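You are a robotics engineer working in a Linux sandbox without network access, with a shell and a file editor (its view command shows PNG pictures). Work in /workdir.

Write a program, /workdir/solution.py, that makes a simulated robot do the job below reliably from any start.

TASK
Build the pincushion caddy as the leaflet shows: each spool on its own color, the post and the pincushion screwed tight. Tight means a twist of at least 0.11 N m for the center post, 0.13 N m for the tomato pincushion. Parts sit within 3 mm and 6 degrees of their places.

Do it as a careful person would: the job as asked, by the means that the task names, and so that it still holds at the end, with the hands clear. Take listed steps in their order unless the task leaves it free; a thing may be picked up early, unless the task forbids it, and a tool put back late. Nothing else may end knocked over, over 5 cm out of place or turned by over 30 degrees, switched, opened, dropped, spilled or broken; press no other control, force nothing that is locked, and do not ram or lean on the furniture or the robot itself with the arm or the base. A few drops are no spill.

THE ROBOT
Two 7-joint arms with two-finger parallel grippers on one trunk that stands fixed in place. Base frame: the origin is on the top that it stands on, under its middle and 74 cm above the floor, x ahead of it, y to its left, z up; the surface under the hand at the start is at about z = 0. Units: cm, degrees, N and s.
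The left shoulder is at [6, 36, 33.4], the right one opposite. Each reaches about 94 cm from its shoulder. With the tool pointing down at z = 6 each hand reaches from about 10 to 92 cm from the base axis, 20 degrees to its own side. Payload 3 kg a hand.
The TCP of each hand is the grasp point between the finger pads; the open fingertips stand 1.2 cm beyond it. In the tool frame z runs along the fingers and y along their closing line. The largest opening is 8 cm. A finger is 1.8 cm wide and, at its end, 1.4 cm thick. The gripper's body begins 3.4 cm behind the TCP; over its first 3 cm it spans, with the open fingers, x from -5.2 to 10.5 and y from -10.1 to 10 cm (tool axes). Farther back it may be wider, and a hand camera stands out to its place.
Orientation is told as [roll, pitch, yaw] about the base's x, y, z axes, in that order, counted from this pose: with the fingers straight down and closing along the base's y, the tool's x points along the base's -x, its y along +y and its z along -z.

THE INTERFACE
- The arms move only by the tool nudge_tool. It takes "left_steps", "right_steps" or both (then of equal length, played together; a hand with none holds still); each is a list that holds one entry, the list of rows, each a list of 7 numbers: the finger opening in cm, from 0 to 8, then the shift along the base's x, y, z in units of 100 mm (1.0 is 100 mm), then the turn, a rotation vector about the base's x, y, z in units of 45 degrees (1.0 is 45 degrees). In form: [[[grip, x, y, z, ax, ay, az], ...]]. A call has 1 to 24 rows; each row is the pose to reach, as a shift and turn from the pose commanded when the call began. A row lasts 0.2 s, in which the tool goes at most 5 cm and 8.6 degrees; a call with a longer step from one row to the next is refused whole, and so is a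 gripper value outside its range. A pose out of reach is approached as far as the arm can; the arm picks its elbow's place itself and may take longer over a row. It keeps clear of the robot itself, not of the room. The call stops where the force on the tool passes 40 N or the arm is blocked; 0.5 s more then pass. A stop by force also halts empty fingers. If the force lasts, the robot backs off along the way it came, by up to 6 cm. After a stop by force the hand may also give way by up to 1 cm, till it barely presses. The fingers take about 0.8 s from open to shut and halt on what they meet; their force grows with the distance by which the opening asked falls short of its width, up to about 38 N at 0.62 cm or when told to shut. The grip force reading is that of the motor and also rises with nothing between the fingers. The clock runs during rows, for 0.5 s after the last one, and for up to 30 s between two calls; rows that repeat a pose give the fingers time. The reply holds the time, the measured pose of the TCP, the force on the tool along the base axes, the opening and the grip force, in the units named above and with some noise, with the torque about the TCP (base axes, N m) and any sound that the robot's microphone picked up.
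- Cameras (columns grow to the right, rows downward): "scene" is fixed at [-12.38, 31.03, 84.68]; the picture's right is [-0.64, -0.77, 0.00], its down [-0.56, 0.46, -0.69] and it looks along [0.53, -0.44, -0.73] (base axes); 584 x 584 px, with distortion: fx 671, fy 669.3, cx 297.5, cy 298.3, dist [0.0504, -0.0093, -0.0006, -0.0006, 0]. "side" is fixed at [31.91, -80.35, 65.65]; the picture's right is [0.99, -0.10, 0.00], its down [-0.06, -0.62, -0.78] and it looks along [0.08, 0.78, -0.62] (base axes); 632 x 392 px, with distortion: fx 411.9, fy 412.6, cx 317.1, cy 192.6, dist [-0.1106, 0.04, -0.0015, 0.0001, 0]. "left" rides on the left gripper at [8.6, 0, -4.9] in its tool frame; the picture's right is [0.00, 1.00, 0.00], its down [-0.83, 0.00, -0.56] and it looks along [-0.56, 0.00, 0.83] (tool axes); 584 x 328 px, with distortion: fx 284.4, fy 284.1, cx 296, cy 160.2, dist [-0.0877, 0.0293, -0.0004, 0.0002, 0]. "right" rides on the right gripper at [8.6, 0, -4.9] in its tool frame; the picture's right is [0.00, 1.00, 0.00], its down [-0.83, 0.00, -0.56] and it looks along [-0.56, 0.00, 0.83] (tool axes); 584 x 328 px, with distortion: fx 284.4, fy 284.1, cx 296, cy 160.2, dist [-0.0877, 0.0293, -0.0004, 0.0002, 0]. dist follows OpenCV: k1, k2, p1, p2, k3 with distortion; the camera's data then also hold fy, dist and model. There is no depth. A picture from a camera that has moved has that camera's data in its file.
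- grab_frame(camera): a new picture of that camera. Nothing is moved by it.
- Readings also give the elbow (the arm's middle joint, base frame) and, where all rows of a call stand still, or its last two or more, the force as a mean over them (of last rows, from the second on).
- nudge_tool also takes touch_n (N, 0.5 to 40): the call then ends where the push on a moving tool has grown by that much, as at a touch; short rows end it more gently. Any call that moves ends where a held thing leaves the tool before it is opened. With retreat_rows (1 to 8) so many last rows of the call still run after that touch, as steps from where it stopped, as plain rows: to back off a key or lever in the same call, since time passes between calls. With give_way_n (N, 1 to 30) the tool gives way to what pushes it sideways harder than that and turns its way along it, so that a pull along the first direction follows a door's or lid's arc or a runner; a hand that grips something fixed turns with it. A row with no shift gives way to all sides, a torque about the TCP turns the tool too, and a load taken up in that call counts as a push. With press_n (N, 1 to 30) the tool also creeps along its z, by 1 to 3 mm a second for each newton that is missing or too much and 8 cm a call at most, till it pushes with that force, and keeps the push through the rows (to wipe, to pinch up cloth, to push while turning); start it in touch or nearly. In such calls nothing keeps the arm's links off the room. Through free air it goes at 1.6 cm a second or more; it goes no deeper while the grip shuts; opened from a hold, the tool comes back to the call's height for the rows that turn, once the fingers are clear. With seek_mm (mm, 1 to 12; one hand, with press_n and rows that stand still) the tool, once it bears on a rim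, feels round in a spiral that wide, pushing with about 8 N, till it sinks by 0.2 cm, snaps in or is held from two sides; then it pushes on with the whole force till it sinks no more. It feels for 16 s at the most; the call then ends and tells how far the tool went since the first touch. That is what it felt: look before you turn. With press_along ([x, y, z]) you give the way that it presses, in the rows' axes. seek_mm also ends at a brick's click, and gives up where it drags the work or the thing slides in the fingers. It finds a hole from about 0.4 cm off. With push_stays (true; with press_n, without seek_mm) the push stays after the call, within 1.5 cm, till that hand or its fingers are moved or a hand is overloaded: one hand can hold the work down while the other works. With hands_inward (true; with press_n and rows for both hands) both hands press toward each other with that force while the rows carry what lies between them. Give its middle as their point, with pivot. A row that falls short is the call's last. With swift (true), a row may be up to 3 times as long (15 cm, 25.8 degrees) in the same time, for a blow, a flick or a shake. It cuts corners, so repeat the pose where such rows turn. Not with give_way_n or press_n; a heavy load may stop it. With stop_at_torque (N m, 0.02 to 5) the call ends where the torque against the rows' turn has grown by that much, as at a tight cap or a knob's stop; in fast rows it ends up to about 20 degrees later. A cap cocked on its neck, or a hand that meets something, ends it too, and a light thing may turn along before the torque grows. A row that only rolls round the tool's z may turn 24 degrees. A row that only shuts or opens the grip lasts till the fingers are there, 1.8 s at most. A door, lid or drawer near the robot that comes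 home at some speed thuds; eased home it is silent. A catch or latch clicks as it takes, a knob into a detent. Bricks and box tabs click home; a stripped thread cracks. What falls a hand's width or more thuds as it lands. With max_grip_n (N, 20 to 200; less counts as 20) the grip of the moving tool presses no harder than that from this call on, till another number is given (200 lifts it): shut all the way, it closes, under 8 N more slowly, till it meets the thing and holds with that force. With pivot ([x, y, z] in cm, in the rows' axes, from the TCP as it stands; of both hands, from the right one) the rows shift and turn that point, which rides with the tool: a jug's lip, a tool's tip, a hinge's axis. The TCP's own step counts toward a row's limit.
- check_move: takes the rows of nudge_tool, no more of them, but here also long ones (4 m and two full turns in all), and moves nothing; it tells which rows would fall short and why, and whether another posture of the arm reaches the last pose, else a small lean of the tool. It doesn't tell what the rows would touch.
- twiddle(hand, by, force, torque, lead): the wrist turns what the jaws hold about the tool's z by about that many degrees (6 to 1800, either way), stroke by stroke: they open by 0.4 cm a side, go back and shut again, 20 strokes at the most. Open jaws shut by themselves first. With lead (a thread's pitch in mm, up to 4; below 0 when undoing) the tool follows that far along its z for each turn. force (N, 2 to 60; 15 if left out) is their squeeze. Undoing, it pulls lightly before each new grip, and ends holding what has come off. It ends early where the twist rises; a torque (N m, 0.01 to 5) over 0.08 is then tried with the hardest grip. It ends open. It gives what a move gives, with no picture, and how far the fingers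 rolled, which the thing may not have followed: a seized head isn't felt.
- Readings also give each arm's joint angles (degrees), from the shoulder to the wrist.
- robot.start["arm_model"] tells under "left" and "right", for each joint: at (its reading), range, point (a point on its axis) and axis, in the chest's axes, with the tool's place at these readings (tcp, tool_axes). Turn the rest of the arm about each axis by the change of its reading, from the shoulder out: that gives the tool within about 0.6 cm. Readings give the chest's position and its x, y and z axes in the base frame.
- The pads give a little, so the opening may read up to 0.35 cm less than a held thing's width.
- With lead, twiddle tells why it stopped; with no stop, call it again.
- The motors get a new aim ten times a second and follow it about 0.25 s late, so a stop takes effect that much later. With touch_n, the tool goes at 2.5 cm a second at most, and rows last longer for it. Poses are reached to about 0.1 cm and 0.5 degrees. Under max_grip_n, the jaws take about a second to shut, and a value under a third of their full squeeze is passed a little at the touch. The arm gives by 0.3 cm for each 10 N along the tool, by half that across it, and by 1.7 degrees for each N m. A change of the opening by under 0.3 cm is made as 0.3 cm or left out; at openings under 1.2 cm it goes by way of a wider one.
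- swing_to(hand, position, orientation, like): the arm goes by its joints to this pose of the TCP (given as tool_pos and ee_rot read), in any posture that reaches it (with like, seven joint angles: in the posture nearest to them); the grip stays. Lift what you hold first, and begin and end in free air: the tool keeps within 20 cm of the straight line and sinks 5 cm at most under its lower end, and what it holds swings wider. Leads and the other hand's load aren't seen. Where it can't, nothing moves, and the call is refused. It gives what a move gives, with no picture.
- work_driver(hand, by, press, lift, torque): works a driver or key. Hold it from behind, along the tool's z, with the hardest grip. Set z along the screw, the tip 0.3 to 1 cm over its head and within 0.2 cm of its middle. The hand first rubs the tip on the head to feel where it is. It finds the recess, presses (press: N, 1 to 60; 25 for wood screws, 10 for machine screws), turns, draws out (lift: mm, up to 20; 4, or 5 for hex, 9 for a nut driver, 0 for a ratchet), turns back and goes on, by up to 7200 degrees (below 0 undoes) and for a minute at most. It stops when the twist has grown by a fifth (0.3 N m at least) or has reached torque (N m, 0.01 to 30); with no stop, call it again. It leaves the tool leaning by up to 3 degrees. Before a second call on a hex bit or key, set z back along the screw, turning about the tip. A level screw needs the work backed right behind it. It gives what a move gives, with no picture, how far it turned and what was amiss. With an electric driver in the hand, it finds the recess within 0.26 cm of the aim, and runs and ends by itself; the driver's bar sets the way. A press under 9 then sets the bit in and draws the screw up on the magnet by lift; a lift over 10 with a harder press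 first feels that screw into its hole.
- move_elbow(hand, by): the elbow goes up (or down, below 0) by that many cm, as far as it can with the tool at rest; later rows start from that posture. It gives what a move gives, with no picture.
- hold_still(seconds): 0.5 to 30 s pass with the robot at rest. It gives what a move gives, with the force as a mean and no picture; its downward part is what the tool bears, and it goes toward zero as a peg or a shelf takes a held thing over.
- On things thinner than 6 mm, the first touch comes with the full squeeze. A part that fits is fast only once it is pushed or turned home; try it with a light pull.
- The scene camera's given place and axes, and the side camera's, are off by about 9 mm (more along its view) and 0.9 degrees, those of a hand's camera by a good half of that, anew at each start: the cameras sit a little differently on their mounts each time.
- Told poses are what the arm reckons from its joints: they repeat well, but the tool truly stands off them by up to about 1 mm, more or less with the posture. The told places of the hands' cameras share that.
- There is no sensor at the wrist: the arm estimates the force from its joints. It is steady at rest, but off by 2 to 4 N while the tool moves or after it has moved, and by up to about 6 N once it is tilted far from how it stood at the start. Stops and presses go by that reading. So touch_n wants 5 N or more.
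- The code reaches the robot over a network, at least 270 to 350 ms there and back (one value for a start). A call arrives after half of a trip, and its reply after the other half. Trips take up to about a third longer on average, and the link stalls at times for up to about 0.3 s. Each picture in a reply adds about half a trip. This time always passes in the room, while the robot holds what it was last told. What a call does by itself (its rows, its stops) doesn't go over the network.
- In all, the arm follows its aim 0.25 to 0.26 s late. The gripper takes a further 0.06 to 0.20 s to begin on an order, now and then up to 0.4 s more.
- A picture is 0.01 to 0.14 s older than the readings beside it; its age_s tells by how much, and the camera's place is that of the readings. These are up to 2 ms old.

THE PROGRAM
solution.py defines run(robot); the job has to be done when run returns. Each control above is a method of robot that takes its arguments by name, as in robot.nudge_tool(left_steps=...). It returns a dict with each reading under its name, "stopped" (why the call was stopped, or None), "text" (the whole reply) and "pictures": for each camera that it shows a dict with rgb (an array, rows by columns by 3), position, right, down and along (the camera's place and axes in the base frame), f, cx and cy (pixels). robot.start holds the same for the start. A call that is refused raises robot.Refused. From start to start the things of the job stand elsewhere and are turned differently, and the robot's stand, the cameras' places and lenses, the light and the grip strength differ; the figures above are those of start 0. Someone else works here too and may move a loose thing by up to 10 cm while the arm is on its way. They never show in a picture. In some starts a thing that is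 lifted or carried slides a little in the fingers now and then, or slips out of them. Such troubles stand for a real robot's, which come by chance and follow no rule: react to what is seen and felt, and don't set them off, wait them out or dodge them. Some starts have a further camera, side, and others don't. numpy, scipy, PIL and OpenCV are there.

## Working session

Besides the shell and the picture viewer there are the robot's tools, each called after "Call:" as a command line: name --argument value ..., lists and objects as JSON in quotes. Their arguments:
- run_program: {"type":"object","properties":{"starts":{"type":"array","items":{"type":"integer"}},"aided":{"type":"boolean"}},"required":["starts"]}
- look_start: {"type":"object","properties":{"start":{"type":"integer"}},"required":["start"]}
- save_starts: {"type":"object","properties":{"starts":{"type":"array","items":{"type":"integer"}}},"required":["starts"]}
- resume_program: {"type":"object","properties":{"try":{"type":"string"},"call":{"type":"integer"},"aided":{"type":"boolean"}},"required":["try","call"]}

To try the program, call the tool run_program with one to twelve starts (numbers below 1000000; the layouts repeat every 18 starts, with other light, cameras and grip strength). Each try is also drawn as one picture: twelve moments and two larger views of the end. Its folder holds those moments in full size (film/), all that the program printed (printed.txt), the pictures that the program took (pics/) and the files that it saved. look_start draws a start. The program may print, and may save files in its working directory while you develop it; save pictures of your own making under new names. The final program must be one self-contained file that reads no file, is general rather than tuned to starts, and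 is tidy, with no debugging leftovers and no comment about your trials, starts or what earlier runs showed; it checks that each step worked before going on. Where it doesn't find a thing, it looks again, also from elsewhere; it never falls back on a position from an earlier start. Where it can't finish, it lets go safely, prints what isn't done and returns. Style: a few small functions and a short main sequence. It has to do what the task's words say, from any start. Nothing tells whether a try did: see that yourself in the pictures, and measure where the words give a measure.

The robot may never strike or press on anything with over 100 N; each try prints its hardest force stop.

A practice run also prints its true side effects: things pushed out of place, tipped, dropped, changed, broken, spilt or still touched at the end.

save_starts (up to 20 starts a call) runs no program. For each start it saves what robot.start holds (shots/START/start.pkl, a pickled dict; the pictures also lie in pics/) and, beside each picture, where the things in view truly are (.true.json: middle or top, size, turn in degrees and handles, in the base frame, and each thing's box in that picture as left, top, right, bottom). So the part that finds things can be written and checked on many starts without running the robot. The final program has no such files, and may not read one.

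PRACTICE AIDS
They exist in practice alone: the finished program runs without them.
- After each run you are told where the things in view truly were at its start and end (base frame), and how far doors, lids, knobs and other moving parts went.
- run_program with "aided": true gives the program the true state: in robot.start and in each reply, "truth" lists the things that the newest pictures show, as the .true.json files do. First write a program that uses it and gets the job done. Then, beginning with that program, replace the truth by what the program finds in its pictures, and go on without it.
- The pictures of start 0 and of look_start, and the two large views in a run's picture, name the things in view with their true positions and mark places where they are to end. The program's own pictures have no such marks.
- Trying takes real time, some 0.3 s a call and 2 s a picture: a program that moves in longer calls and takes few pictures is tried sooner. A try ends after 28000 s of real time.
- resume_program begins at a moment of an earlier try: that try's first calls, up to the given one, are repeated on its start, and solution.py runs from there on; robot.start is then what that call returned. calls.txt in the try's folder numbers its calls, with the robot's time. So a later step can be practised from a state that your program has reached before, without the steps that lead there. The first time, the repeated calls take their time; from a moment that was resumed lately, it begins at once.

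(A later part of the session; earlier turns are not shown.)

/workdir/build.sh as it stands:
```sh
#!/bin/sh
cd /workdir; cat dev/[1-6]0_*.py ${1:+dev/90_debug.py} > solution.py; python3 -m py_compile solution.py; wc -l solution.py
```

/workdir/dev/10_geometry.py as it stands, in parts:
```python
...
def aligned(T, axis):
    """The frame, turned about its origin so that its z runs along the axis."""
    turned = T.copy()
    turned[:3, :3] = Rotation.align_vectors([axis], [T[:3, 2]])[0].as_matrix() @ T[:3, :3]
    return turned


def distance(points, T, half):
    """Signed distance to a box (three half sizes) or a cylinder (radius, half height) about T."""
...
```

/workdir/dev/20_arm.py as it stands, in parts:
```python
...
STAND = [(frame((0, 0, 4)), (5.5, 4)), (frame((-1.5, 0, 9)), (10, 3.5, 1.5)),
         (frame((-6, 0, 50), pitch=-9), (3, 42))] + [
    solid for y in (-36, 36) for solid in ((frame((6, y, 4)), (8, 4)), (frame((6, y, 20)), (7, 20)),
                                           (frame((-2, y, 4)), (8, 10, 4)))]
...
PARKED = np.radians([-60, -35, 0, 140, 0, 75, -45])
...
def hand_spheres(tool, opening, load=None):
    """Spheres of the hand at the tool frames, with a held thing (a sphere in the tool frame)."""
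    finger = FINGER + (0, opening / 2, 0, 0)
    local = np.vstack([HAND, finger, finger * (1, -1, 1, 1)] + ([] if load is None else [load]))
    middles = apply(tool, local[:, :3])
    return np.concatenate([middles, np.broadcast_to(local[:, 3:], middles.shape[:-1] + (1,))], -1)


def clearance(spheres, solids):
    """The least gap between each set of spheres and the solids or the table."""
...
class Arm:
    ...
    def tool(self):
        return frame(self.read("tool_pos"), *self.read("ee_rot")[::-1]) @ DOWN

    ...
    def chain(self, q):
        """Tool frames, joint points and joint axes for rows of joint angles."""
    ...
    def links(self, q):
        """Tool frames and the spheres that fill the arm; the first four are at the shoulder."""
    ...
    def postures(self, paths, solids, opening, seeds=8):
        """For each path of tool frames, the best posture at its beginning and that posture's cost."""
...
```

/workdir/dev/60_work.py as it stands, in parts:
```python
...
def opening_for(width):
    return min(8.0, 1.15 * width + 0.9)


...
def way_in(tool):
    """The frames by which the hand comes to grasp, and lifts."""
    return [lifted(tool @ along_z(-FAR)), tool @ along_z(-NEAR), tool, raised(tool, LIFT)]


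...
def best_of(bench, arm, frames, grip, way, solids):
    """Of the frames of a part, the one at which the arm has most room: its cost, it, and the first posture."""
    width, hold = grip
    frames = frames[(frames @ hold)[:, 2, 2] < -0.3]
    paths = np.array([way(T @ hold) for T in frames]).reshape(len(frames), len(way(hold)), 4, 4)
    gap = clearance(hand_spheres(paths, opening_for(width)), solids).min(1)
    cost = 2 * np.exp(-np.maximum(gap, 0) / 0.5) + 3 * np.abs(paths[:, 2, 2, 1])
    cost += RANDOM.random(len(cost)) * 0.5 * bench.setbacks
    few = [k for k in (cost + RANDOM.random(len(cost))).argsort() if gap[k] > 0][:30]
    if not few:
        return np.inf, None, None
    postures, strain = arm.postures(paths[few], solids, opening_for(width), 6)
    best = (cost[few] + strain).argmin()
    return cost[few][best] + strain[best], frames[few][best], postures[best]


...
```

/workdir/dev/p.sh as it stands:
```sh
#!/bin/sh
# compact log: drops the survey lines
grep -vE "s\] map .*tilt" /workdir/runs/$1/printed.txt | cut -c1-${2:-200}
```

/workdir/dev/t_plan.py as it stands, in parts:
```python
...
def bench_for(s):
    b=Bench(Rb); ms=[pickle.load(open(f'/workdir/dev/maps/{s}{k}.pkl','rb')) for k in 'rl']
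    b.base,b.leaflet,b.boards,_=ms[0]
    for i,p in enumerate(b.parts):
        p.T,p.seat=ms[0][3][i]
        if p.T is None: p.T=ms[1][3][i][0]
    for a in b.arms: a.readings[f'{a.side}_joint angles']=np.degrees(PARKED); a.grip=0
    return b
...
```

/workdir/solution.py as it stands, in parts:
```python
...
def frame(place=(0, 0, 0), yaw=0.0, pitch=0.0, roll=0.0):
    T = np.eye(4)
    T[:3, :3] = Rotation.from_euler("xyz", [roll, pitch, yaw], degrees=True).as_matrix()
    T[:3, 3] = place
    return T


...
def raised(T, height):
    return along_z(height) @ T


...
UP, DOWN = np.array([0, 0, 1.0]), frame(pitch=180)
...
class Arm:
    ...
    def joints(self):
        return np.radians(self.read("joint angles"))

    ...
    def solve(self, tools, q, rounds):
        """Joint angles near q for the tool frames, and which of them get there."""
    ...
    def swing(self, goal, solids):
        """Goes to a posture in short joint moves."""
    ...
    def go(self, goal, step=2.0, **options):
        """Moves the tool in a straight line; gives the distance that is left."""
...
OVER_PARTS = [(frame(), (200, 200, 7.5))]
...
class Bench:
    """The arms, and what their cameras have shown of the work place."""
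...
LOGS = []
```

```bash
cd /workdir && sed -i 's/^PARKED = .*/PARKED = np.radians([10, -40, -45, 133, -28, 65, -45])/' dev/20_arm.py && cat > dev/t_x.py <<'E'
import sys; sys.path.insert(0,'/workdir/dev')
from t_plan import *
print(bench_for(29).arms[0].chain(PARKED[None])[0][0,:3])
for s,i in ((29,1),(6,4),(28,0),(33,0)):
    b=bench_for(s); p=b.parts[i]; print('==',s%18,p.name,p.T[:3,3],p.T[:3,2])
    if abs(p.T[2,2])<.3 and p.T[2,3]<1.4: p.T[2,3]={0:1.09}.get(i,1.5)
    if s==6: p.T=aligned(p.T,p.T[:3,2]*(1,1,0))
    solids=b.solids(p)
    for k,(w,hold) in enumerate(p.grips):
        F=p.T@p.turns; F=F[(F@hold)[:,2,2]<-0.3]
        if not len(F): continue
        paths=np.array([way_in(T@hold) for T in F]); gap=clearance(hand_spheres(paths,opening_for(w)),solids).min(1); ok=gap>-0.2
        if not ok.any(): continue
        for arm in b.arms:
            c=arm.postures(paths[ok],[],opening_for(w),24)[1]; f=np.isfinite(c)
            if f.any():
                print(k,arm.side,(gap>0).sum(),[f"{np.degrees(np.arccos(-P[2,2,2])):.0f}:{g:.2f}:{x:.1f}" for P,g,x in zip(paths[ok][f],gap[ok][f],c[f])][:8], np.array([best_of(b,arm,p.T@p.turns,(w,hold),way_in,solids)[0] for _ in range(5)]))
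E
export OMP_NUM_THREADS=1 OPENBLAS_NUM_THREADS=1; time python3 dev/t_x.py
```

```text
[[-0.9  0.4  0.2 38.8]
 [ 0.4  0.9  0.1 67.7]
 [-0.2  0.2 -1.  43.3]]
== 11 purple spool [18.6 33.9  1.3] [0.2 1.  0. ]
8 right 31 ['15:0.22:1.1', '20:0.18:0.9', '25:0.13:1.1', '35:0.04:1.1'] [3.4 2.9 inf inf 2.9]
== 6 blue spool [20.2 38.7  0.8] [ 0.1 -1.   0.1]
8 left 32 ['53:-0.07:1.0', '48:-0.02:1.0', '43:0.04:2.0'] [4.6 4.5 4.4 inf 4.1]
8 right 32 ['23:0.24:1.1'] [2.7 3.  3.1 2.7 3.2]
== 10 center post [ 15.  -24.3   1. ] [-1.  0. -0.]
5 left 4 ['29:0.22:1.2', '30:0.01:1.4', '29:0.10:1.3', '29:0.31:1.2'] [2.3 2.3 2.3 2.3 2.3]
== 15 center post [ 14.  -19.8   1. ] [-1.   0.1  0. ]
4 left 5 ['12:0.05:1.4'] [3.8 3.8 3.8 3.8 3.8]
5 left 4 ['31:0.07:1.3', '31:0.01:1.4', '31:0.22:1.2', '30:0.28:1.1'] [2.4 2.4 2.4 2.4 2.4]
7 left 17 ['7:0.11:1.1', '12:0.11:1.1', '17:0.11:1.2', '22:0.11:1.4', '27:0.11:1.9', '32:0.10:2.8'] [2.9 2.9 2.9 2.9 2.9]
7 right 17 ['27:0.11:4.1', '32:0.10:3.8'] [inf 5.7 inf 5.2 5.7]
8 left 18 ['7:0.14:0.9', '12:0.13:1.0', '17:0.12:1.0', '22:0.11:1.2', '27:0.11:1.4', '32:0.10:2.2'] [2.8 2.8 2.8 2.8 2.8]
8 right 18 ['32:0.10:3.5'] [inf 5.7 5.7 inf 5.2]
real	0m15.330s
user	0m14.952s
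sys	0m0.356s
```

```bash
cd /workdir && sed -i 's/opening_for(width), 6)/opening_for(width), 10)/' dev/60_work.py && ./build.sh d
```

```text
1334 solution.py
```

Call:
run_program --starts '[11,6,10,1]' --aided true

```text
start 11: the program ran to its end; ended at 1754 s after 825 calls; force stops 0; side effects: none; picture: runs/024_start11/film.png
truly, at the start (base frame, cm): silk spool middle [33.5, 29.3, 3.2], turned -155.0 degrees; silk spool middle [18.7, 33.8, 1.4], turned -10.0 degrees; silk spool middle [32.6, 19.3, 3.2], turned 52.0 degrees; silk spool middle [25.1, 28.0, 3.2], turned 165.0 degrees; petal plate middle [27.0, -18.0, 2.5], turned -90.0 degrees; center post middle [38.4, -24.4, 1.1], turned 89.0 degrees; tomato pincushion middle [12.0, -18.1, 3.1], turned -131.0 degrees; caddy leaflet middle [49.6, 3.9, 13.3], turned -88.0 degrees; caddy spool board middle [22.0, 20.5, 0.5], turned -90.0 degrees
truly, at the end (base frame, cm): silk spool middle [19.2, -1.7, 3.8], turned 111.0 degrees; silk spool middle [24.8, 3.8, 3.8], turned -6.0 degrees; silk spool middle [24.9, -1.8, 3.8], turned 13.0 degrees; silk spool middle [19.2, 4.0, 3.8], turned -101.0 degrees; petal plate middle [22.1, 1.0, 6.6], turned -92.0 degrees; center post middle [22.1, 1.0, 4.9], turned -83.0 degrees; tomato pincushion middle [22.1, 1.0, 8.9], turned -107.0 degrees; notebook middle [48.5, -68.0, 0.7], turned -96.0 degrees
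[ 18.95 -16.45   3.1 ] tilt 0.0
  [112 1380s] find pincus [ 11.83 -18.14   2.96] tilt 0.0 0.83/0.54 0.84/0.61 err [-0.1   0.02  0.2 ]/0 moved [-0.1  -0.02  0.12]
  [113 1389s] find pincus [ 11.9  -18.1    3.08] tilt 0.0 0.61/0.53 0.61/0.61 err [-0.08 -0.01  0.06]/0 moved [ 0.02 -0.04 -0.14]
     width 5.28 19.4
  [114 1399s] held pincus [ 16.16 -17.74  15.72] tilt 1.1 0.69/0.64 0.46/0.48 err [-0.05  0.04  0.  ]/0 moved [ 0.07 -0.02 -0.09]
  [115 1403s] held pincus [ 19.06 -16.45  15.76] tilt 1.0 0.70/0.58 0.68/0.47 err [-0.06  0.05 -0.04]/0 moved [ 0.01 -0.   -0.01]
     lower to -0.15: left 0.23 dF [-0.4 -0.8  2.5] stopped in row 10 (left hand): the force
  [116 1423s] find pincus [ 18.85 -16.52   2.99] tilt 0.0 0.82/0.67 0.82/0.61 err [-0.09  0.02  0.17]/0 moved [-0.04  0.03  0.24]
carry pincushion set_on left grip 0 cost 1.5 to [22.01  0.99  8.99] tilt 0.0
  [117 1430s] find pincus [ 18.94 -16.46   2.96] tilt 0.0 0.90/0.60 0.90/0.56 err [-0.06  0.03  0.14]/0 moved [-0.   -0.11  0.03]
  [118 1438s] find pincus [ 18.95 -16.47   3.06] tilt 0.0 0.82/0.54 0.81/0.73 err [-0.05  0.03  0.04]/0 moved [ 0.01 -0.   -0.1 ]
     width 5.25 19.2
  [119 1448s] held pincus [ 18.98 -16.44  15.73] tilt 0.4 0.68/0.75 0.67/0.58 err [-0.06 -0.01 -0.03]/0 moved [ 0.   -0.02 -0.06]
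  [120 1453s] held pincus [22.03  1.02 15.73] tilt 0.1 0.69/0.53 0.43/0.85 err [-0.07 -0.02  0.07]/0 moved [-0.01  0.    0.01]
     base [22.08  0.98  1.72] yaw -0.4 fit 0.75
  [121 1459s] held pincus [22.03  0.98 10.96] tilt 0.2 0.71/0.72 0.67/0.74 err [-0.07  0.02  0.04]/0 moved [ 0.  0. -0.]
     base [22.06  0.98  1.74] yaw -0.4 fit 0.72
     lower to 0.60: left 0.05 dF [-0.1  0.8 -0.5] stopped in row 4 (left hand): the force 
  [122 1474s] find pincus [22.1   1.    9.67] tilt 0.0 0.92/0.65 err [-0.    0.    0.03]/0 moved [ 0.09  0.04 -0.02]
  [123 1481s] find pincus [22.06  1.02  9.69] tilt 0.0 0.92/0.63 err [-0.03 -0.03  0.01]/0 moved [-0.03 -0.03 -0.02]
  [124 1488s] find pincus [22.08  0.99  9.66] tilt 0.0 0.81/0.82 err [-0.02 -0.    0.04]/0 moved [0.01 0.03 0.04]
90:0.01 90:0.01 90:0.01 90:0.02 90:0.02 90:-0.01 90:-0.01 90:-0.02 90:0.00 90:0.06 90:-0.01 90:-0.02 90:0.01 90:-0.01 90:-0.03 90:-0.02 90:-0.02 90:0.00 90:-0.01 90:-0.04 90:-0.02 90:-0.02 90:-0.02 90:0.00 90:inf 10:0.28 10:0.40   [125 1746s] find pincus [22.1   1.03  8.93] tilt 0.0 0.22/0.64 0.92/0.62 err [ 0.01 -0.03 -0.03]/0 moved [ 0.03 -0.03  0.72]
The pincushion is tight at 0.34 N m.
The caddy is built.
cpu 261 robot 1753.3

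start 6: the program ran to its end; ended at 1826 s after 851 calls; force stops 0; side effects: none; picture: runs/024_start6/film.png
truly, at the start (base frame, cm): silk spool middle [38.1, 31.9, 3.2], turned -136.0 degrees; silk spool middle [36.6, 13.1, 1.7], turned 178.0 degrees; silk spool middle [17.3, 24.0, 3.2], turned -144.0 degrees; silk spool middle [20.2, 38.4, 1.4], turned 4.0 degrees; petal plate middle [32.0, -13.0, 2.5], turned -90.0 degrees; center post middle [35.2, -4.4, 4.2], turned 104.0 degrees; tomato pincushion middle [12.8, -5.7, 2.3], turned -101.0 degrees; caddy leaflet middle [54.3, 9.4, 13.3], turned -84.0 degrees; caddy spool board middle [27.1, 25.9, 0.5], turned -90.0 degrees; caddy base middle [27.0, 6.0, 3.8], turned -90.0 degrees; caddy cutting mat middle [27.0, 6.0, 0.2], turned -90.0 degrees
truly, at the end (base frame, cm): silk spool middle [24.2, 3.3, 3.8], turned -134.0 degrees; silk spool middle [29.9, 8.8, 3.8], turned -166.0 degrees; silk spool middle [30.0, 3.2, 3.8], turned -58.0 degrees; silk spool middle [24.4, 9.0, 3.8], turned 113.0 degrees; petal plate middle [27.0, 6.0, 6.6], turned -1.0 degrees; center post middle [27.1, 6.1, 4.9], turned 162.0 degrees; tomato pincushion middle [27.1, 6.1, 8.9], turned 138.0 degrees
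9/0.69 err [-0.27 -0.    0.33]/52 moved [-0.19  0.02  0.32]
  [102 1325s] find pincus [12.82 -5.76  2.21] tilt 52.5 0.78/0.41 0.77/0.59 err [-0.07 -0.06  0.06]/52 moved [ 0.21 -0.06 -0.27]
     width 5.33 18.2
  [103 1336s] held pincus [18.92 -5.44 15.81] tilt 52.5 0.67/0.72 0.66/0.79 err [-0.01 -0.04 -0.02]/52 moved [ 0.03 -0.02 -0.03]
  [104 1346s] held pincus [ 26.02 -11.43  15.72] tilt 49.8 0.72/0.34 0.70/0.39 err [-0.02  0.01  0.08]/50 moved [-0.05  0.    0.03]
     lower to -0.15: left 0.07 dF [ 0.   1.5 -0.9] 
  [105 1367s] find pincus [ 26.08 -11.4    3.02] tilt 49.5 0.69/0.69 0.72/0.74 err [-0.19  0.01  0.2 ]/50 moved [-0.09 -0.09  0.22]
carry pincushion set_on right grip 0 cost 3.3 to [27.07  6.1   9.  ] tilt 0.0
  [106 1384s] find pincus [ 26.07 -11.31   3.12] tilt 49.4 0.94/0.70 err [-0.08  0.07  0.17]/50 moved [ 0.12  0.06 -0.03]
  [107 1392s] find pincus [ 26.09 -11.34   3.21] tilt 50.2 0.77/0.55 0.77/0.53 err [-0.04  0.06  0.08]/50 moved [ 0.04 -0.01 -0.08]
     width 5.25 18.3
  [108 1403s] held pincus [ 32.94 -14.98  15.82] tilt 50.4 0.71/0.70 0.39/0.76 err [-0.07  0.05  0.03]/50 moved [ 0.01  0.03 -0.05]
  [109 1409s] held pincus [27.04  6.13 15.76] tilt 0.2 0.67/0.83 0.68/0.74 err [-0.02  0.06  0.04]/0 moved [ 0.  0. -0.]
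     base [27.07  6.12  1.71] yaw -0.3 fit 0.79
  [110 1415s] held pincus [27.09  6.06 10.9 ] tilt 0.3 0.65/0.77 0.63/0.74 err [-0.06  0.01 -0.  ]/0 moved [-0.  0.  0.]
     base [27.05  6.13  1.72] yaw -0.3 fit 0.72
     lower to 0.60: left 0.11 dF [-0.3 -1.2  2.9] stopped in row 11 (right hand): the forc
  [111 1430s] find pincus [27.05  6.07  9.68] tilt 0.0 0.93/0.65 err [-0.07  0.05  0.02]/0 moved [ 0.04 -0.01  0.01]
  [112 1437s] find pincus [27.08  6.07  9.68] tilt 0.0 0.92/0.76 err [-0.07 -0.01  0.02]/0 moved [ 0.01 -0.03 -0.  ]
  [113 1445s] find pincus [27.06  6.07  9.68] tilt 0.0 0.76/0.78 0.76/0.63 err [-0.08  0.01  0.02]/0 moved [-0.01  0.02 -0.  ]
90:0.00 90:-0.01 90:-0.07 90:inf 10:0.01 90:inf 10:-0.01 90:inf 10:-0.01 90:inf 10:0.01 90:inf 10:-0.02 90:-0.01 90:inf 10:0.01 90:-0.02 90:-0.01 90:0.01 90:0.00 90:inf 10:-0.01 90:0.04 90:-0.09 90:-0.02 90:0.01 90:0.00 90:0.00 90:-0.02 90:inf 10:-0.01 90:inf 10:-0.03 90:inf 10:0.02 90:-0.01 90:-0.04 90:inf 10:-0.03 90:inf 10:-0.02 90:0.00 90:inf 10:0.15 10:0.38   [114 1818s] find pincus [27.11  6.07  8.93] tilt 0.0 0.30/0.39 0.94/0.62 err [ 0.03 -0.   -0.03]/0 moved [ 0.   -0.03  0.75]
The pincushion is tight at 0.27 N m.
The caddy is built.
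cpu 256 robot 1825.5

start 10: the program ran to its end; ended at 630 s after 255 calls; force stops 0; side effects: none; picture: runs/024_start10/film.png
truly, at the start (base frame, cm): silk spool middle [43.1, 22.6, 3.2], turned -137.0 degrees; silk spool middle [30.6, 23.2, 3.2], turned -9.0 degrees; silk spool middle [16.6, 24.3, 1.4], turned -89.0 degrees; silk spool middle [15.7, 4.9, 1.4], turned 112.0 degrees; petal plate middle [37.0, -23.0, 2.5], turned -90.0 degrees; center post middle [15.0, -24.3, 1.1], turned -92.0 degrees; tomato pincushion middle [20.8, -12.4, 2.4], turned -113.0 degrees; caddy leaflet middle [58.9, -7.7, 13.3], turned -90.0 degrees; caddy parts board middle [32.0, -23.5, 1.1], turned -90.0 degrees; caddy spool board middle [32.1, 15.4, 0.5], turned -90.0 degrees; caddy base middle [32.0, -4.0, 3.8], turned -90.0 degrees; caddy cutting mat middle [32.0, -4.0, 0.2], turned -90.0 degrees
truly, at the end (base frame, cm): silk spool middle [43.1, 22.6, 3.2], turned -137.0 degrees; silk spool middle [30.6, 23.2, 3.2], turned -9.0 degrees; silk spool middle [16.6, 24.3, 1.4], turned -89.0 degrees; silk spool middle [15.7, 4.9, 1.4], turned 112.0 degrees; petal plate middle [37.0, -23.0, 2.5], turned -90.0 degrees; center post middle [15.0, -24.3, 1.1], turned -92.0 degrees; tomato pincushion middle [20.8, -12.4, 2.4], turned -113.0 degrees
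1  0.22]
carry center post set_down left grip 5 cost 9.9 to [37.1   9.4   2.09] tilt 90.0
  [60 498s] find center [ 14.94 -24.29   0.85] tilt 89.7 0.70/0.85 0.69/0.88 err [-0.06  0.01  0.25]/90 moved [-0.04  0.18 -0.04]
  [61 506s] find center [ 14.95 -24.28   1.02] tilt 94.1 0.51/0.91 0.46/0.88 err [0.   0.02 0.09]/90 moved [ 0.07  0.01 -0.16]
     go left 1.54 at [ 16.04 -24.27   2.86] F [ 0.5 -1.4  1.2] q [ 44.  49.  33. 105.   2.  42.  66.] 
Setback: the hand can't get to the center post.
  [62 529s] map pincus [ 20.84 -12.4    2.34] tilt 42.6 0.75/0.70 0.74/0.72  
  [63 529s] map petal  [ 37.01 -23.01   2.51] tilt 0.0 0.87/1.00  
  [64 529s] map blue s [15.67  4.84  1.38] tilt 88.6 0.65/0.74 0.64/0.77  
  [65 529s] map pink s [42.98 22.52  3.29] tilt 0.0 0.80/0.76 0.81/0.71  
  [66 529s] map yellow [16.53 24.26  1.37] tilt 91.6 0.73/0.69 0.74/0.70  
  [67 529s] map purple [30.53 23.21  3.26] tilt 0.0 0.70/0.68 0.68/0.74  
  [68 529s] map center [ 14.99 -24.34   0.96] tilt 97.7 0.62/0.78 0.65/0.76  
  [69 551s] find center [ 14.87 -24.45   0.85] tilt 92.9 0.78/0.80 0.78/0.81 err [-0.17 -0.03  0.27]/90 moved [-0.14 -0.05  0.12]
carry center post set_down left grip 5 cost 8.6 to [ 29.   -23.46   2.09] tilt 90.0
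  [70 566s] find center [ 14.95 -24.29   0.94] tilt 88.7 0.70/0.86 0.67/0.83 err [-0.03  0.01  0.17]/90 moved [-0.03  0.16 -0.11]
  [71 574s] find center [ 14.95 -24.27   0.96] tilt 94.3 0.51/0.86 0.53/0.87 err [-0.03  0.03  0.15]/90 moved [ 0.01  0.01 -0.02]
     go left 1.39 at [ 15.93 -24.3    2.69] F [ 0.3 -0.5  1.1] q [ 31.  58.  47. 104. -19.  44.  79.] 
Setback: the hand can't get to the center post.
  [72 598s] map pincus [ 20.85 -12.39   2.33] tilt 42.8 0.73/0.67 0.74/0.72  
  [73 598s] map petal  [ 37.03 -23.02   2.48] tilt 0.0 0.85/0.99  
  [74 598s] map blue s [15.65  4.84  1.39] tilt 87.2 0.60/0.74 0.62/0.71  
  [75 598s] map pink s [43.01 22.57  3.25] tilt 0.0 0.79/0.78 0.79/0.76  
  [76 598s] map yellow [16.51 24.27  1.39] tilt 91.3 0.74/0.74 0.73/0.72  
  [77 598s] map purple [30.52 23.21  3.29] tilt 0.0 0.71/0.72 0.72/0.70  
  [78 598s] map center [ 14.97 -24.39   0.84] tilt 96.5 0.65/0.80 0.65/0.84  
  [79 620s] find center [ 14.82 -24.52   0.75] tilt 93.3 0.77/0.79 0.77/0.78 err [-0.25 -0.04  0.38]/90 moved [-0.18 -0.06  0.11]
Setback: there is no way to take hold of the center post.
Stopped: too many setbacks. Not done: center post, purple spool, yellow spool, pink spool, blue spool, petal plate, pincushion
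cpu 226 robot 630.0

start 1: the program ran to its end; ended at 1499 s after 698 calls; force stops 0; side effects: none; picture: runs/024_start1/film.png
truly, at the start (base frame, cm): silk spool middle [38.1, 28.0, 1.4], turned 172.0 degrees; silk spool middle [17.8, 10.2, 3.2], turned 8.0 degrees; silk spool middle [26.8, 16.3, 3.2], turned 94.0 degrees; silk spool middle [19.0, 16.9, 3.2], turned 30.0 degrees; petal plate middle [32.0, -23.0, 2.5], turned -90.0 degrees; center post middle [18.2, -26.8, 2.1], turned -53.0 degrees; tomato pincushion middle [16.7, -23.6, 3.1], turned 99.0 degrees; caddy leaflet middle [55.1, -8.1, 13.3], turned -91.0 degrees; caddy spool board middle [27.0, 15.5, 0.5], turned -90.0 degrees; caddy parts board middle [27.0, -23.5, 1.1], turned -90.0 degrees
truly, at the end (base frame, cm): silk spool middle [24.1, -6.8, 3.8], turned 37.0 degrees; silk spool middle [29.9, -1.3, 3.8], turned 5.0 degrees; silk spool middle [29.7, -6.9, 3.8], turned 25.0 degrees; silk spool middle [24.2, -1.2, 3.8], turned 58.0 degrees; petal plate middle [27.1, -4.1, 6.6], turned -91.0 degrees; center post middle [27.0, -4.1, 4.9], turned 19.0 degrees; tomato pincushion middle [27.0, -4.1, 8.9], turned -107.0 degrees
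0.01  0.04 -0.01]
     width 6.08 19.8
  [78 1082s] held petal  [ 31.97 -23.09  14.91] tilt 0.2 0.65/0.94 0.65/0.95 err [-0.09 -0.03 -0.01]/0 moved [-0.05 -0.02 -0.03]
  [79 1088s] held petal  [27.07 -3.96 14.91] tilt 0.6 0.62/0.95 0.62/0.94 err [ 0.04 -0.03 -0.01]/1 moved [ 0.02 -0.01 -0.  ]
  [80 1095s] held petal  [26.99 -4.05  9.09] tilt 0.2 0.68/0.93 0.70/0.96 err [-0.05 -0.01  0.01]/0 moved [ 0.02  0.   -0.02]
     base [27.06 -4.04  1.72] yaw -0.5 fit 0.71
     lower to 0.70: left 0.00 dF [ 0.3  0.  -0.7] 
     lower to -0.15: left 0.09 dF [ 0.  -0.1  2. ] stopped in row 8 (left hand): the force 
     base [27.06 -4.02  1.71] yaw -0.6 fit 0.76
  [81 1113s] find petal  [27.06 -4.02  6.59] tilt 0.0 0.98/0.96 err [ 0.08 -0.04  0.  ]/0 moved [ 0.01 -0.04 -0.03]
carry pincushion set_on left grip 0 cost 1.1 to [27.06 -4.02  8.96] tilt 0.0
  [82 1121s] find pincus [36.    9.5   3.03] tilt 0.0 0.95/0.66 err [-0.    0.    0.07]/0 moved [-0.03  0.01  0.09]
  [83 1128s] find pincus [35.99  9.5   3.08] tilt 0.0 0.76/0.63 0.76/0.68 err [ 0.   -0.01  0.02]/0 moved [ 0.   -0.02 -0.05]
     width 5.33 20.2
  [84 1139s] held pincus [36.01  9.43 15.77] tilt 0.5 0.65/0.79 0.64/0.82 err [-0.07 -0.02 -0.07]/0 moved [ 0.02 -0.02 -0.02]
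  [85 1143s] held pincus [27.02 -4.03 15.7 ] tilt 0.5 0.67/0.73 0.67/0.72 err [-0.03  0.02  0.  ]/0 moved [-0. -0. -0.]
     base [27.08 -4.04  1.7 ] yaw -0.6 fit 0.78
  [86 1149s] held pincus [27.08 -4.02 10.93] tilt 0.2 0.47/0.75 0.45/0.83 err [-0.02 -0.02 -0.03]/0 moved [ 0.02  0.01 -0.01]
     base [27.08 -4.02  1.73] yaw -0.5 fit 0.70
     lower to 0.60: left 0.14 dF [0.1 1.  2.3] stopped in row 12 (left hand): the force
  [87 1164s] find pincus [27.03 -3.98  9.64] tilt 0.0 0.93/0.66 err [0.02 0.03 0.06]/0 moved [0.02 0.02 0.07]
  [88 1171s] find pincus [27.03 -3.99  9.67] tilt 0.0 0.93/0.63 err [0.   0.03 0.03]/0 moved [-0.01 -0.   -0.03]
  [89 1178s] find pincus [27.03 -4.03  9.67] tilt 0.0 0.79/0.71 0.79/0.69 err [-0.04  0.01  0.03]/0 moved [-0.04 -0.02  0.  ]
90:inf 10:-0.01 90:0.05 90:-0.01 90:0.01 90:0.02 90:0.08 90:0.00 90:0.02 90:inf 10:0.01 90:-0.01 90:0.01 90:inf 10:-0.12 90:-0.07 90:0.00 90:0.00 90:inf 10:0.00 90:-0.01 90:-0.02 90:0.00 90:0.00 90:-0.01 90:0.00 90:-0.01 90:-0.03 90:inf 10:0.01 90:inf 10:0.14 10:0.23 10:0.52   [90 1491s] find pincus [27.01 -4.03  8.91] tilt 0.0 0.27/0.35 0.93/0.70 err [ 0.06  0.03 -0.01]/0 moved [ 0.01 -0.01  0.76]
The pincushion is tight at 0.38 N m.
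The caddy is built.
cpu 197 robot 1498.5
```

```bash
cd /workdir; for s in 11 6 1; do echo == $s; grep -E "go left|carry|Setback|tight|^(90|10):" runs/024_start$s/printed.txt | sed -E 's/90:-?0\.0[0-9] /./g; s/  \[[0-9]+ .*//' | cut -c1-200; done; echo; dev/p.sh 024_start10 | head -32
```

```text
== 11
carry center post set_down right grip 4 cost 5.7 to [22.97 14.51  2.09] tilt 90.0
carry center post set_down right grip 1 cost 3.7 to [26.97 14.51  4.2 ] tilt 0.0
carry center post set_on right grip 0 cost 1.0 to [21.99  1.03  4.9 ] tilt 0.0
Setback: the center post slipped out.
carry center post set_on right grip 0 cost 1.1 to [21.99  1.02  4.93] tilt 0.0
...............90:0.21 10:0.02 90:inf 10:0.04 90:inf 10:0.15 10:0.17 
The center post is tight at 0.16 N m.
carry purple spool set_down right grip 8 cost 7.1 to [20.97 14.51  2.49] tilt 90.0
     go left 2.56 at [19.83 33.77  4.95] F [-0.8  1.4 -0.3] q [ 42.  65.  47.  80. -32.  55. -82.] 
Setback: the hand can't get to the purple spool.
carry purple spool set_down right grip 8 cost 8.0 to [20.97 14.51  2.5 ] tilt 90.0
carry purple spool set_down right grip 1 cost 3.6 to [26.97 14.51  3.15] tilt 0.0
carry purple spool set_on right grip 0 cost 1.3 to [24.89  3.86  3.88] tilt 0.0
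carry yellow spool set_on right grip 0 cost 1.1 to [24.87 -1.81  3.86] tilt 0.0
carry pink spool set_on right grip 0 cost 1.2 to [19.22 -1.78  3.85] tilt 0.0
Setback: the pink spool slipped out.
carry pink spool set_on right grip 0 cost 1.6 to [19.18 -1.77  3.88] tilt 0.0
carry blue spool set_on right grip 0 cost 1.1 to [19.19  3.88  3.87] tilt 0.0
     go left 1.91 at [25.18 28.11  6.54] F [-0.2  0.3  0.9] q [ 45.  48.  32.  97. -34.  45.  29.] 
Setback: the hand can't get to the blue spool.
carry blue spool set_on right grip 0 cost 1.4 to [19.21  3.89  3.89] tilt 0.0
carry petal plate set_on left grip 1 cost 2.2 to [22.07  1.02  6.59] tilt 0.0
carry pincushion set_down left grip 1 cost 2.5 to [ 20.95 -14.45   3.1 ] tilt 0.0
     go left 1.16 at [ 12.53 -18.06   4.4 ] F [0.  0.7 0.8] q [  38.   40.   39.  123.   -2.   33. -108.] 
Setback: the hand can't get to the pincushion.
carry pincushion set_down left grip 1 cost 2.7 to [ 18.95 -16.45   3.1 ] tilt 0.0
carry pincushion set_on left grip 0 cost 1.5 to [22.01  0.99  8.99] tilt 0.0
........................90:inf 10:0.28 10:0.40 
The pincushion is tight at 0.34 N m.
== 6
carry center post set_on right grip 0 cost 0.7 to [26.98  6.05  4.9 ] tilt 0.0
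..90:inf 10:0.04 ..90:-0.17 90:inf 10:0.01 .90:inf 10:-0.04 .......90:inf 10:0.12 10:0.17 10:0.13      base [27.09  6.15  1.69] yaw -0.3 fit 0.99
The center post is tight at 0.15 N m.
carry purple spool set_down right grip 3 cost 4.7 to [ 18.   -11.45   3.15] tilt 0.0
carry purple spool set_on left grip 0 cost 1.7 to [29.93  8.96  3.84] tilt 0.0
carry yellow spool set_down right grip 3 cost 2.6 to [ 18.   -11.45   3.15] tilt 0.0
carry yellow spool set_on left grip 0 cost 1.4 to [29.84  3.22  3.85] tilt 0.0
carry yellow spool set_on right grip 0 cost 3.9 to [29.85  3.25  3.8 ] tilt 0.0
Setback: the yellow spool isn't where it was.
carry pink spool set_on right grip 0 cost 1.1 to [24.2   3.31  3.88] tilt 0.0
Setback: there is no way to take hold of the blue spool.
Setback: there is no way to take hold of the blue spool.
Setback: there is no way to take hold of the blue spool.
Setback: there is no way to take hold of the blue spool.
carry blue spool set_down right grip 8 cost 9.8 to [25.97 21.87  2.49] tilt 90.0
carry blue spool set_down right grip 3 cost 4.5 to [ 18.01 -13.45   3.15] tilt 0.0
carry blue spool set_on left grip 0 cost 2.5 to [24.23  8.98  3.88] tilt 0.0
carry petal plate set_on left grip 1 cost 1.9 to [27.09  6.1   6.61] tilt 0.0
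carry pincushion set_down left grip 6 cost 4.6 to [ 26.   -11.44   3.34] tilt 50.0
carry pincushion set_on right grip 0 cost 3.3 to [27.07  6.1   9.  ] tilt 0.0
...90:inf 10:0.01 90:inf 10:-0.01 90:inf 10:-0.01 90:inf 10:0.01 90:inf 10:-0.02 .90:inf 10:0.01 ....90:inf 10:-0.01 .......90:inf 10:-0.01 90:inf 10:-0.03 90:inf 10:0.02 ..90:inf 10:-0.03 90:inf 10:-
The pincushion is tight at 0.27 N m.
== 1
carry pincushion set_down left grip 1 cost 2.5 to [35.97  9.55  3.1 ] tilt 0.0
carry center post set_down left grip 2 cost 6.5 to [ 23.97 -21.43   2.09] tilt 90.0
Setback: the center post slipped out.
carry center post set_down left grip 1 cost 6.4 to [27.97  9.55  4.2 ] tilt 0.0
carry center post set_on right grip 0 cost 1.6 to [26.99 -4.01  4.9 ] tilt 0.0
....90:inf 10:0.03 ..........90:inf 10:0.10 10:0.18 10:0.11 10:0.18 10:0.11 10:0.13 10:0.11 90:inf 10:0.12 10:0.13 10:0.13 10:0.15 10:0.17 
The center post is tight at 0.16 N m.
carry purple spool set_on right grip 0 cost 0.9 to [29.93 -1.2   3.85] tilt 0.0
carry yellow spool set_on right grip 0 cost 1.2 to [29.89 -6.84  3.86] tilt 0.0
carry pink spool set_down left grip 3 cost 3.8 to [23.97 15.55  3.15] tilt 0.0
carry pink spool set_on right grip 0 cost 1.8 to [24.2  -6.78  3.88] tilt 0.0
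carry blue spool set_on right grip 0 cost 1.0 to [24.25 -1.15  3.86] tilt 0.0
carry petal plate set_on left grip 1 cost 2.1 to [27.05 -3.97  6.6 ] tilt 0.0
carry pincushion set_on left grip 0 cost 1.1 to [27.06 -4.02  8.96] tilt 0.0
90:inf 10:-0.01 .......90:inf 10:0.01 ..90:inf 10:-0.12 ...90:inf 10:0.00 ........90:inf 10:0.01 90:inf 10:0.14 10:0.23 10:0.52 
The pincushion is tight at 0.38 N m.

left mount [-0.62 -0.15 -0.8 ] fit 0.99 base [31.98 -3.99  1.7 ] leaflet [58.45 -7.73 13.3 ] 5
right mount [ 0.19  0.02 -1.11] fit 0.97 base [32.01 -3.98  1.7 ] leaflet [58.31 -8.61 13.3 ] 5
  [15 203s] find center [ 14.85 -24.48   0.83] tilt 93.5 0.77/0.80 0.77/0.85 err [-0.2  -0.03  0.29]/90 moved [-0.19 -0.02 -0.  ]
carry center post set_down left grip 5 cost 6.7 to [31.1   9.43  2.09] tilt 90.0
  [16 218s] find center [ 14.95 -24.3    1.02] tilt 88.3 0.69/0.89 0.66/0.80 err [ 0.01 -0.    0.09]/90 moved [ 0.    0.17 -0.22]
  [17 226s] find center [ 14.92 -24.26   1.01] tilt 94.1 0.55/0.90 0.55/0.87 err [0.02 0.04 0.12]/90 moved [0.02 0.04 0.02]
     go left 1.51 at [ 15.98 -24.27   2.84] F [-0.8 -1.5  1.4] q [ 46.  48.  31. 104.   5.  43.  64.] 
Setback: the hand can't get to the center post.
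  [25 280s] find center [ 14.86 -24.48   0.8 ] tilt 92.8 0.78/0.79 0.78/0.76 err [-0.2  -0.03  0.32]/90 moved [-0.14  0.    0.05]
Setback: there is no way to take hold of the center post.
  [33 326s] find center [ 14.83 -24.52   0.75] tilt 92.0 0.76/0.78 0.75/0.76 err [-0.24 -0.03  0.38]/90 moved [-0.09  0.01  0.  ]
Setback: there is no way to take hold of the center post.
  [41 370s] find center [ 14.84 -24.48   0.79] tilt 92.9 0.75/0.82 0.77/0.77 err [-0.21 -0.05  0.33]/90 moved [-0.11 -0.02 -0.03]
Setback: there is no way to take hold of the center post.
  [49 418s] find center [ 14.86 -24.47   0.85] tilt 93.5 0.78/0.77 0.76/0.75 err [-0.19 -0.04  0.28]/90 moved [-0.14 -0.02  0.1 ]
carry center post set_down left grip 5 cost 7.7 to [31.1   9.43  2.09] tilt 90.0
  [50 431s] find center [ 14.97 -24.3    0.85] tilt 90.1 0.72/0.84 0.72/0.84 err [-0.08  0.    0.24]/90 moved [-0.1   0.17 -0.05]
  [51 439s] find center [ 14.94 -24.28   1.  ] tilt 93.8 0.57/0.84 0.45/0.79 err [0.   0.02 0.12]/90 moved [ 0.1   0.02 -0.12]
     go left 1.59 at [ 16.06 -24.32   2.88] F [-0.7 -2.1  1. ] q [ 41.  51.  36. 104.  -3.  43.  69.] 
Setback: the hand can't get to the center post.
  [59 484s] find center [ 14.88 -24.48   0.84] tilt 92.8 0.77/0.79 0.77/0.85 err [-0.19 -0.01  0.28]/90 moved [-0.2  -0.01  0.22]
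carry center post set_down left grip 5 cost 9.9 to [37.1   9.4   2.09] tilt 90.0
  [60 498s] find center [ 14.94 -24.29   0.85] tilt 89.7 0.70/0.85 0.69/0.88 err [-0.06  0.01  0.25]/90 moved [-0.04  0.18 -0.04]
  [61 506s] find center [ 14.95 -24.28   1.02] tilt 94.1 0.51/0.91 0.46/0.88 err [0.   0.02 0.09]/90 moved [ 0.07  0.01 -0.16]
     go left 1.54 at [ 16.04 -24.27   2.86] F [ 0.5 -1.4  1.2] q [ 44.  49.  33. 105.   2.  42.  66.] 
Setback: the hand can't get to the center post.
  [69 551s] find center [ 14.87 -24.45   0.85] tilt 92.9 0.78/0.80 0.78/0.81 err [-0.17 -0.03  0.27]/90 moved [-0.14 -0.05  0.12]
carry center post set_down left grip 5 cost 8.6 to [ 29.   -23.46   2.09] tilt 90.0
  [70 566s] find center [ 14.95 -24.29   0.94] tilt 88.7 0.70/0.86 0.67/0.83 err [-0.03  0.01  0.17]/90 moved [-0.03  0.16 -0.11]
  [71 574s] find center [ 14.95 -24.27   0.96] tilt 94.3 0.51/0.86 0.53/0.87 err [-0.03  0.03  0.15]/90 moved [ 0.01  0.01 -0.02]
     go left 1.39 at [ 15.93 -24.3    2.69] F [ 0.3 -0.5  1.1] q [ 31.  58.  47. 104. -19.  44.  79.] 
Setback: the hand can't get to the center post.
```

```bash
cd /workdir && cat > dev/t_x.py <<'E'
import sys; sys.path.insert(0,'/workdir/dev')
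from t_plan import *
b=bench_for(29); L,R=b.arms
for a,q,tcp in ((R,[42,65,47,80,-32,55,-82],[19.83,33.77,4.95]),(R,[45,48,32,97,-34,45,29],[25.18,28.11,6.54]),(L,[38,40,39,123,-2,33,-108],[12.53,-18.06,4.4]),(L,[46,48,31,104,5,43,64],[15.98,-24.27,2.84]),(L,[31,58,47,104,-19,44,79],[15.93,-24.3,2.69])):
    q=np.radians([q]); tool,links=a.links(q)
    own=np.vstack([links[0,4:],hand_spheres(tool[0],4.3)])
    t2,l2=a.other.links(PARKED[None]); other=np.vstack([l2[0],hand_spheres(t2[0],4.3)])
    G=cdist(own[:,:3],other[:,:3])-own[:,3:]-other[:,3]; i,j=np.unravel_index(G.argmin(),G.shape)
    st=np.array([distance(own[:,:3],T,h)-own[:,3] for T,h in STAND]); k,m=np.unravel_index(st.argmin(),st.shape)
    print(tool[0,:3,3],tool[0,:3,2],tool[0,:3,0],f'arm {G.min():.1f}',i,j,f'stand {st.min():.1f}',k,m,'wrist',a.chain(q)[1][0,4],'elbow',a.chain(q)[1][0,3])
E
python3 dev/t_x.py; awk '$2>222 && $2<236' runs/024_start10/calls.txt
```

```text
[19.2 34.2  5.7] [-0.3  0.  -1. ] [ 0.9 -0.1 -0.3] arm 1.9 8 0 stand 2.4 7 26 wrist [25.  25.  25.4] elbow [ 25.  -10.7  41.6]
[25.3 28.   6.3] [ 0.  0. -1.] [-0.4 -0.9 -0. ] arm 5.4 8 0 stand 3.6 7 19 wrist [25.7 19.2 27. ] elbow [ 22.8 -13.   49.3]
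[ 12.3 -17.8   4.4] [-0.4  0.  -0.9] [ 0.9 -0.  -0.4] arm 7.3 8 1 stand 2.6 3 17 wrist [18.6 -9.7 24.4] elbow [22.7 16.4 53.5]
[ 16.5 -24.7   3.4] [-0.5  0.  -0.9] [-0.9  0.   0.5] arm 4.1 8 1 stand 2.7 3 18 wrist [ 23.  -16.8  23.4] elbow [22.5 12.8 49.3]
[ 16.4 -24.5   3. ] [-0.5  0.  -0.9] [-0.9  0.   0.5] arm 7.2 8 1 stand 2.7 3 18 wrist [ 24.9 -15.8  22. ] elbow [28.4 15.5 45.4]
88 225.0 s nudge_tool
89 226.4 s hold_still
90 226.8 s grab_frame
91 229.9 s nudge_tool
92 232.2 s nudge_tool
```

```bash
cd /workdir && cat > dev/exp7.py <<'E'


def run(robot):
    import re, pickle
    b = Bench(robot); L, R = b.arms
    for each in b.arms:
        each.grip = 5.0
        each.go(raised(each.tool, 42 - each.tool[2, 3]), 3); each.go(frame((42 - each.tool[0, 3], 0, 0)) @ each.tool, 3)
    solids = [(frame((60, 0, 0)), (14, 100, 28))] + OVER_PARTS
    L.swing(PARKED, solids); LOGS = []
    # the right hand, leaning toward its target, comes in level at a low height; only check_move goes low
    for name, target, dirs in (('other', (6, 36), (0, -30, -60, -85)), ('own', (6, -36), (0, 40, 80)), ('mast', (0, 0), (0, -50, 50))):
        for a in dirs:
            for lean, roll in ((0, 0), (0, 90), (25, 0), (25, 180), (25, 90), (25, 45), (50, 0), (50, 180)):
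                if name == 'own' and lean < 25: continue
                out = frame(yaw=a)[:3, 0]
                def pose(r, z): return frame(np.r_[target, z] + r * out, a, lean) @ frame(yaw=roll) @ DOWN
                r0 = {'other': 26, 'own': 28, 'mast': 24}[name]
                q, c = R.postures(np.array([[pose(r0, 15), pose(r0, 3), pose(r0 - 3, 3)]]), [], 5.0, 16) if lean < 50 or roll == 0 or 1 else 0
                if not np.isfinite(c[0]): continue
                try: R.swing(q[0], solids)
                except Setback as e: print(name, a, lean, roll, e); continue
                here = R.tool
                for z in (2.5, 7):
                    ps = [pose(r, z) for r in np.linspace(r0, r0 - 19, 24)]
                    r = robot.check_move(right_steps=[[[5.0, *((p - here)[:3, 3] / 10), 0, 0, 0] for p in ps]])
                    qq = R.joints[None]; Q = []
                    for p in [raised(here, -k) for k in (3, 6, 9)] + ps:
                        qq, ok = R.solve(p[None], qq, 15); Q.append(np.r_[qq[0], ok[0]])
                    LOGS.append((name, a, lean, roll, z, r['text'], np.array(Q[3:]), np.array(ps), L.joints))
    pickle.dump(LOGS, open('log.pkl', 'wb')); print(len(LOGS))
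E
cat dev/[1-5]0_*.py dev/exp7.py > solution.py
```

```text
(no output)
```

Call:
run_program --starts '[9]' --aided true

```text
start 9: the program ran to its end; ended at 237 s after 179 calls; force stops 0; side effects: none; picture: runs/025_start9/film.png
truly, at the start (base frame, cm): silk spool middle [32.5, 20.2, 3.2], turned 16.0 degrees; silk spool middle [24.1, 22.3, 3.2], turned -119.0 degrees; silk spool middle [25.9, 7.1, 3.2], turned -161.0 degrees; silk spool middle [39.3, 18.8, 3.2], turned 44.0 degrees; petal plate middle [37.4, -23.1, 2.5], turned -90.0 degrees; center post middle [21.7, -15.4, 4.2], turned -101.0 degrees; tomato pincushion middle [21.7, -23.6, 3.1], turned 145.0 degrees; caddy leaflet middle [59.4, -5.1, 13.3], turned -87.0 degrees; caddy parts board middle [32.4, -23.6, 1.1], turned -90.0 degrees; caddy base middle [32.0, -4.0, 3.8], turned -90.0 degrees; caddy cutting mat middle [32.0, -4.0, 0.2], turned -90.0 degrees; caddy spool board middle [32.1, 16.2, 0.5], turned -92.0 degrees
truly, at the end (base frame, cm): silk spool middle [32.5, 20.2, 3.2], turned 16.0 degrees; silk spool middle [24.1, 22.3, 3.2], turned -119.0 degrees; silk spool middle [25.9, 7.1, 3.2], turned -161.0 degrees; silk spool middle [39.3, 18.8, 3.2], turned 44.0 degrees; petal plate middle [37.4, -23.1, 2.5], turned -90.0 degrees; center post middle [21.7, -15.4, 4.2], turned -101.0 degrees; tomato pincushion middle [21.7, -23.6, 3.1], turned 145.0 degrees; caddy spool board middle [32.1, 16.2, 0.5], turned -92.0 degrees; caddy base middle [32.0, -4.0, 3.8], turned -90.0 degrees; caddy cutting mat middle [32.0, -4.0, 0.2], turned -90.0 degrees
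80
```

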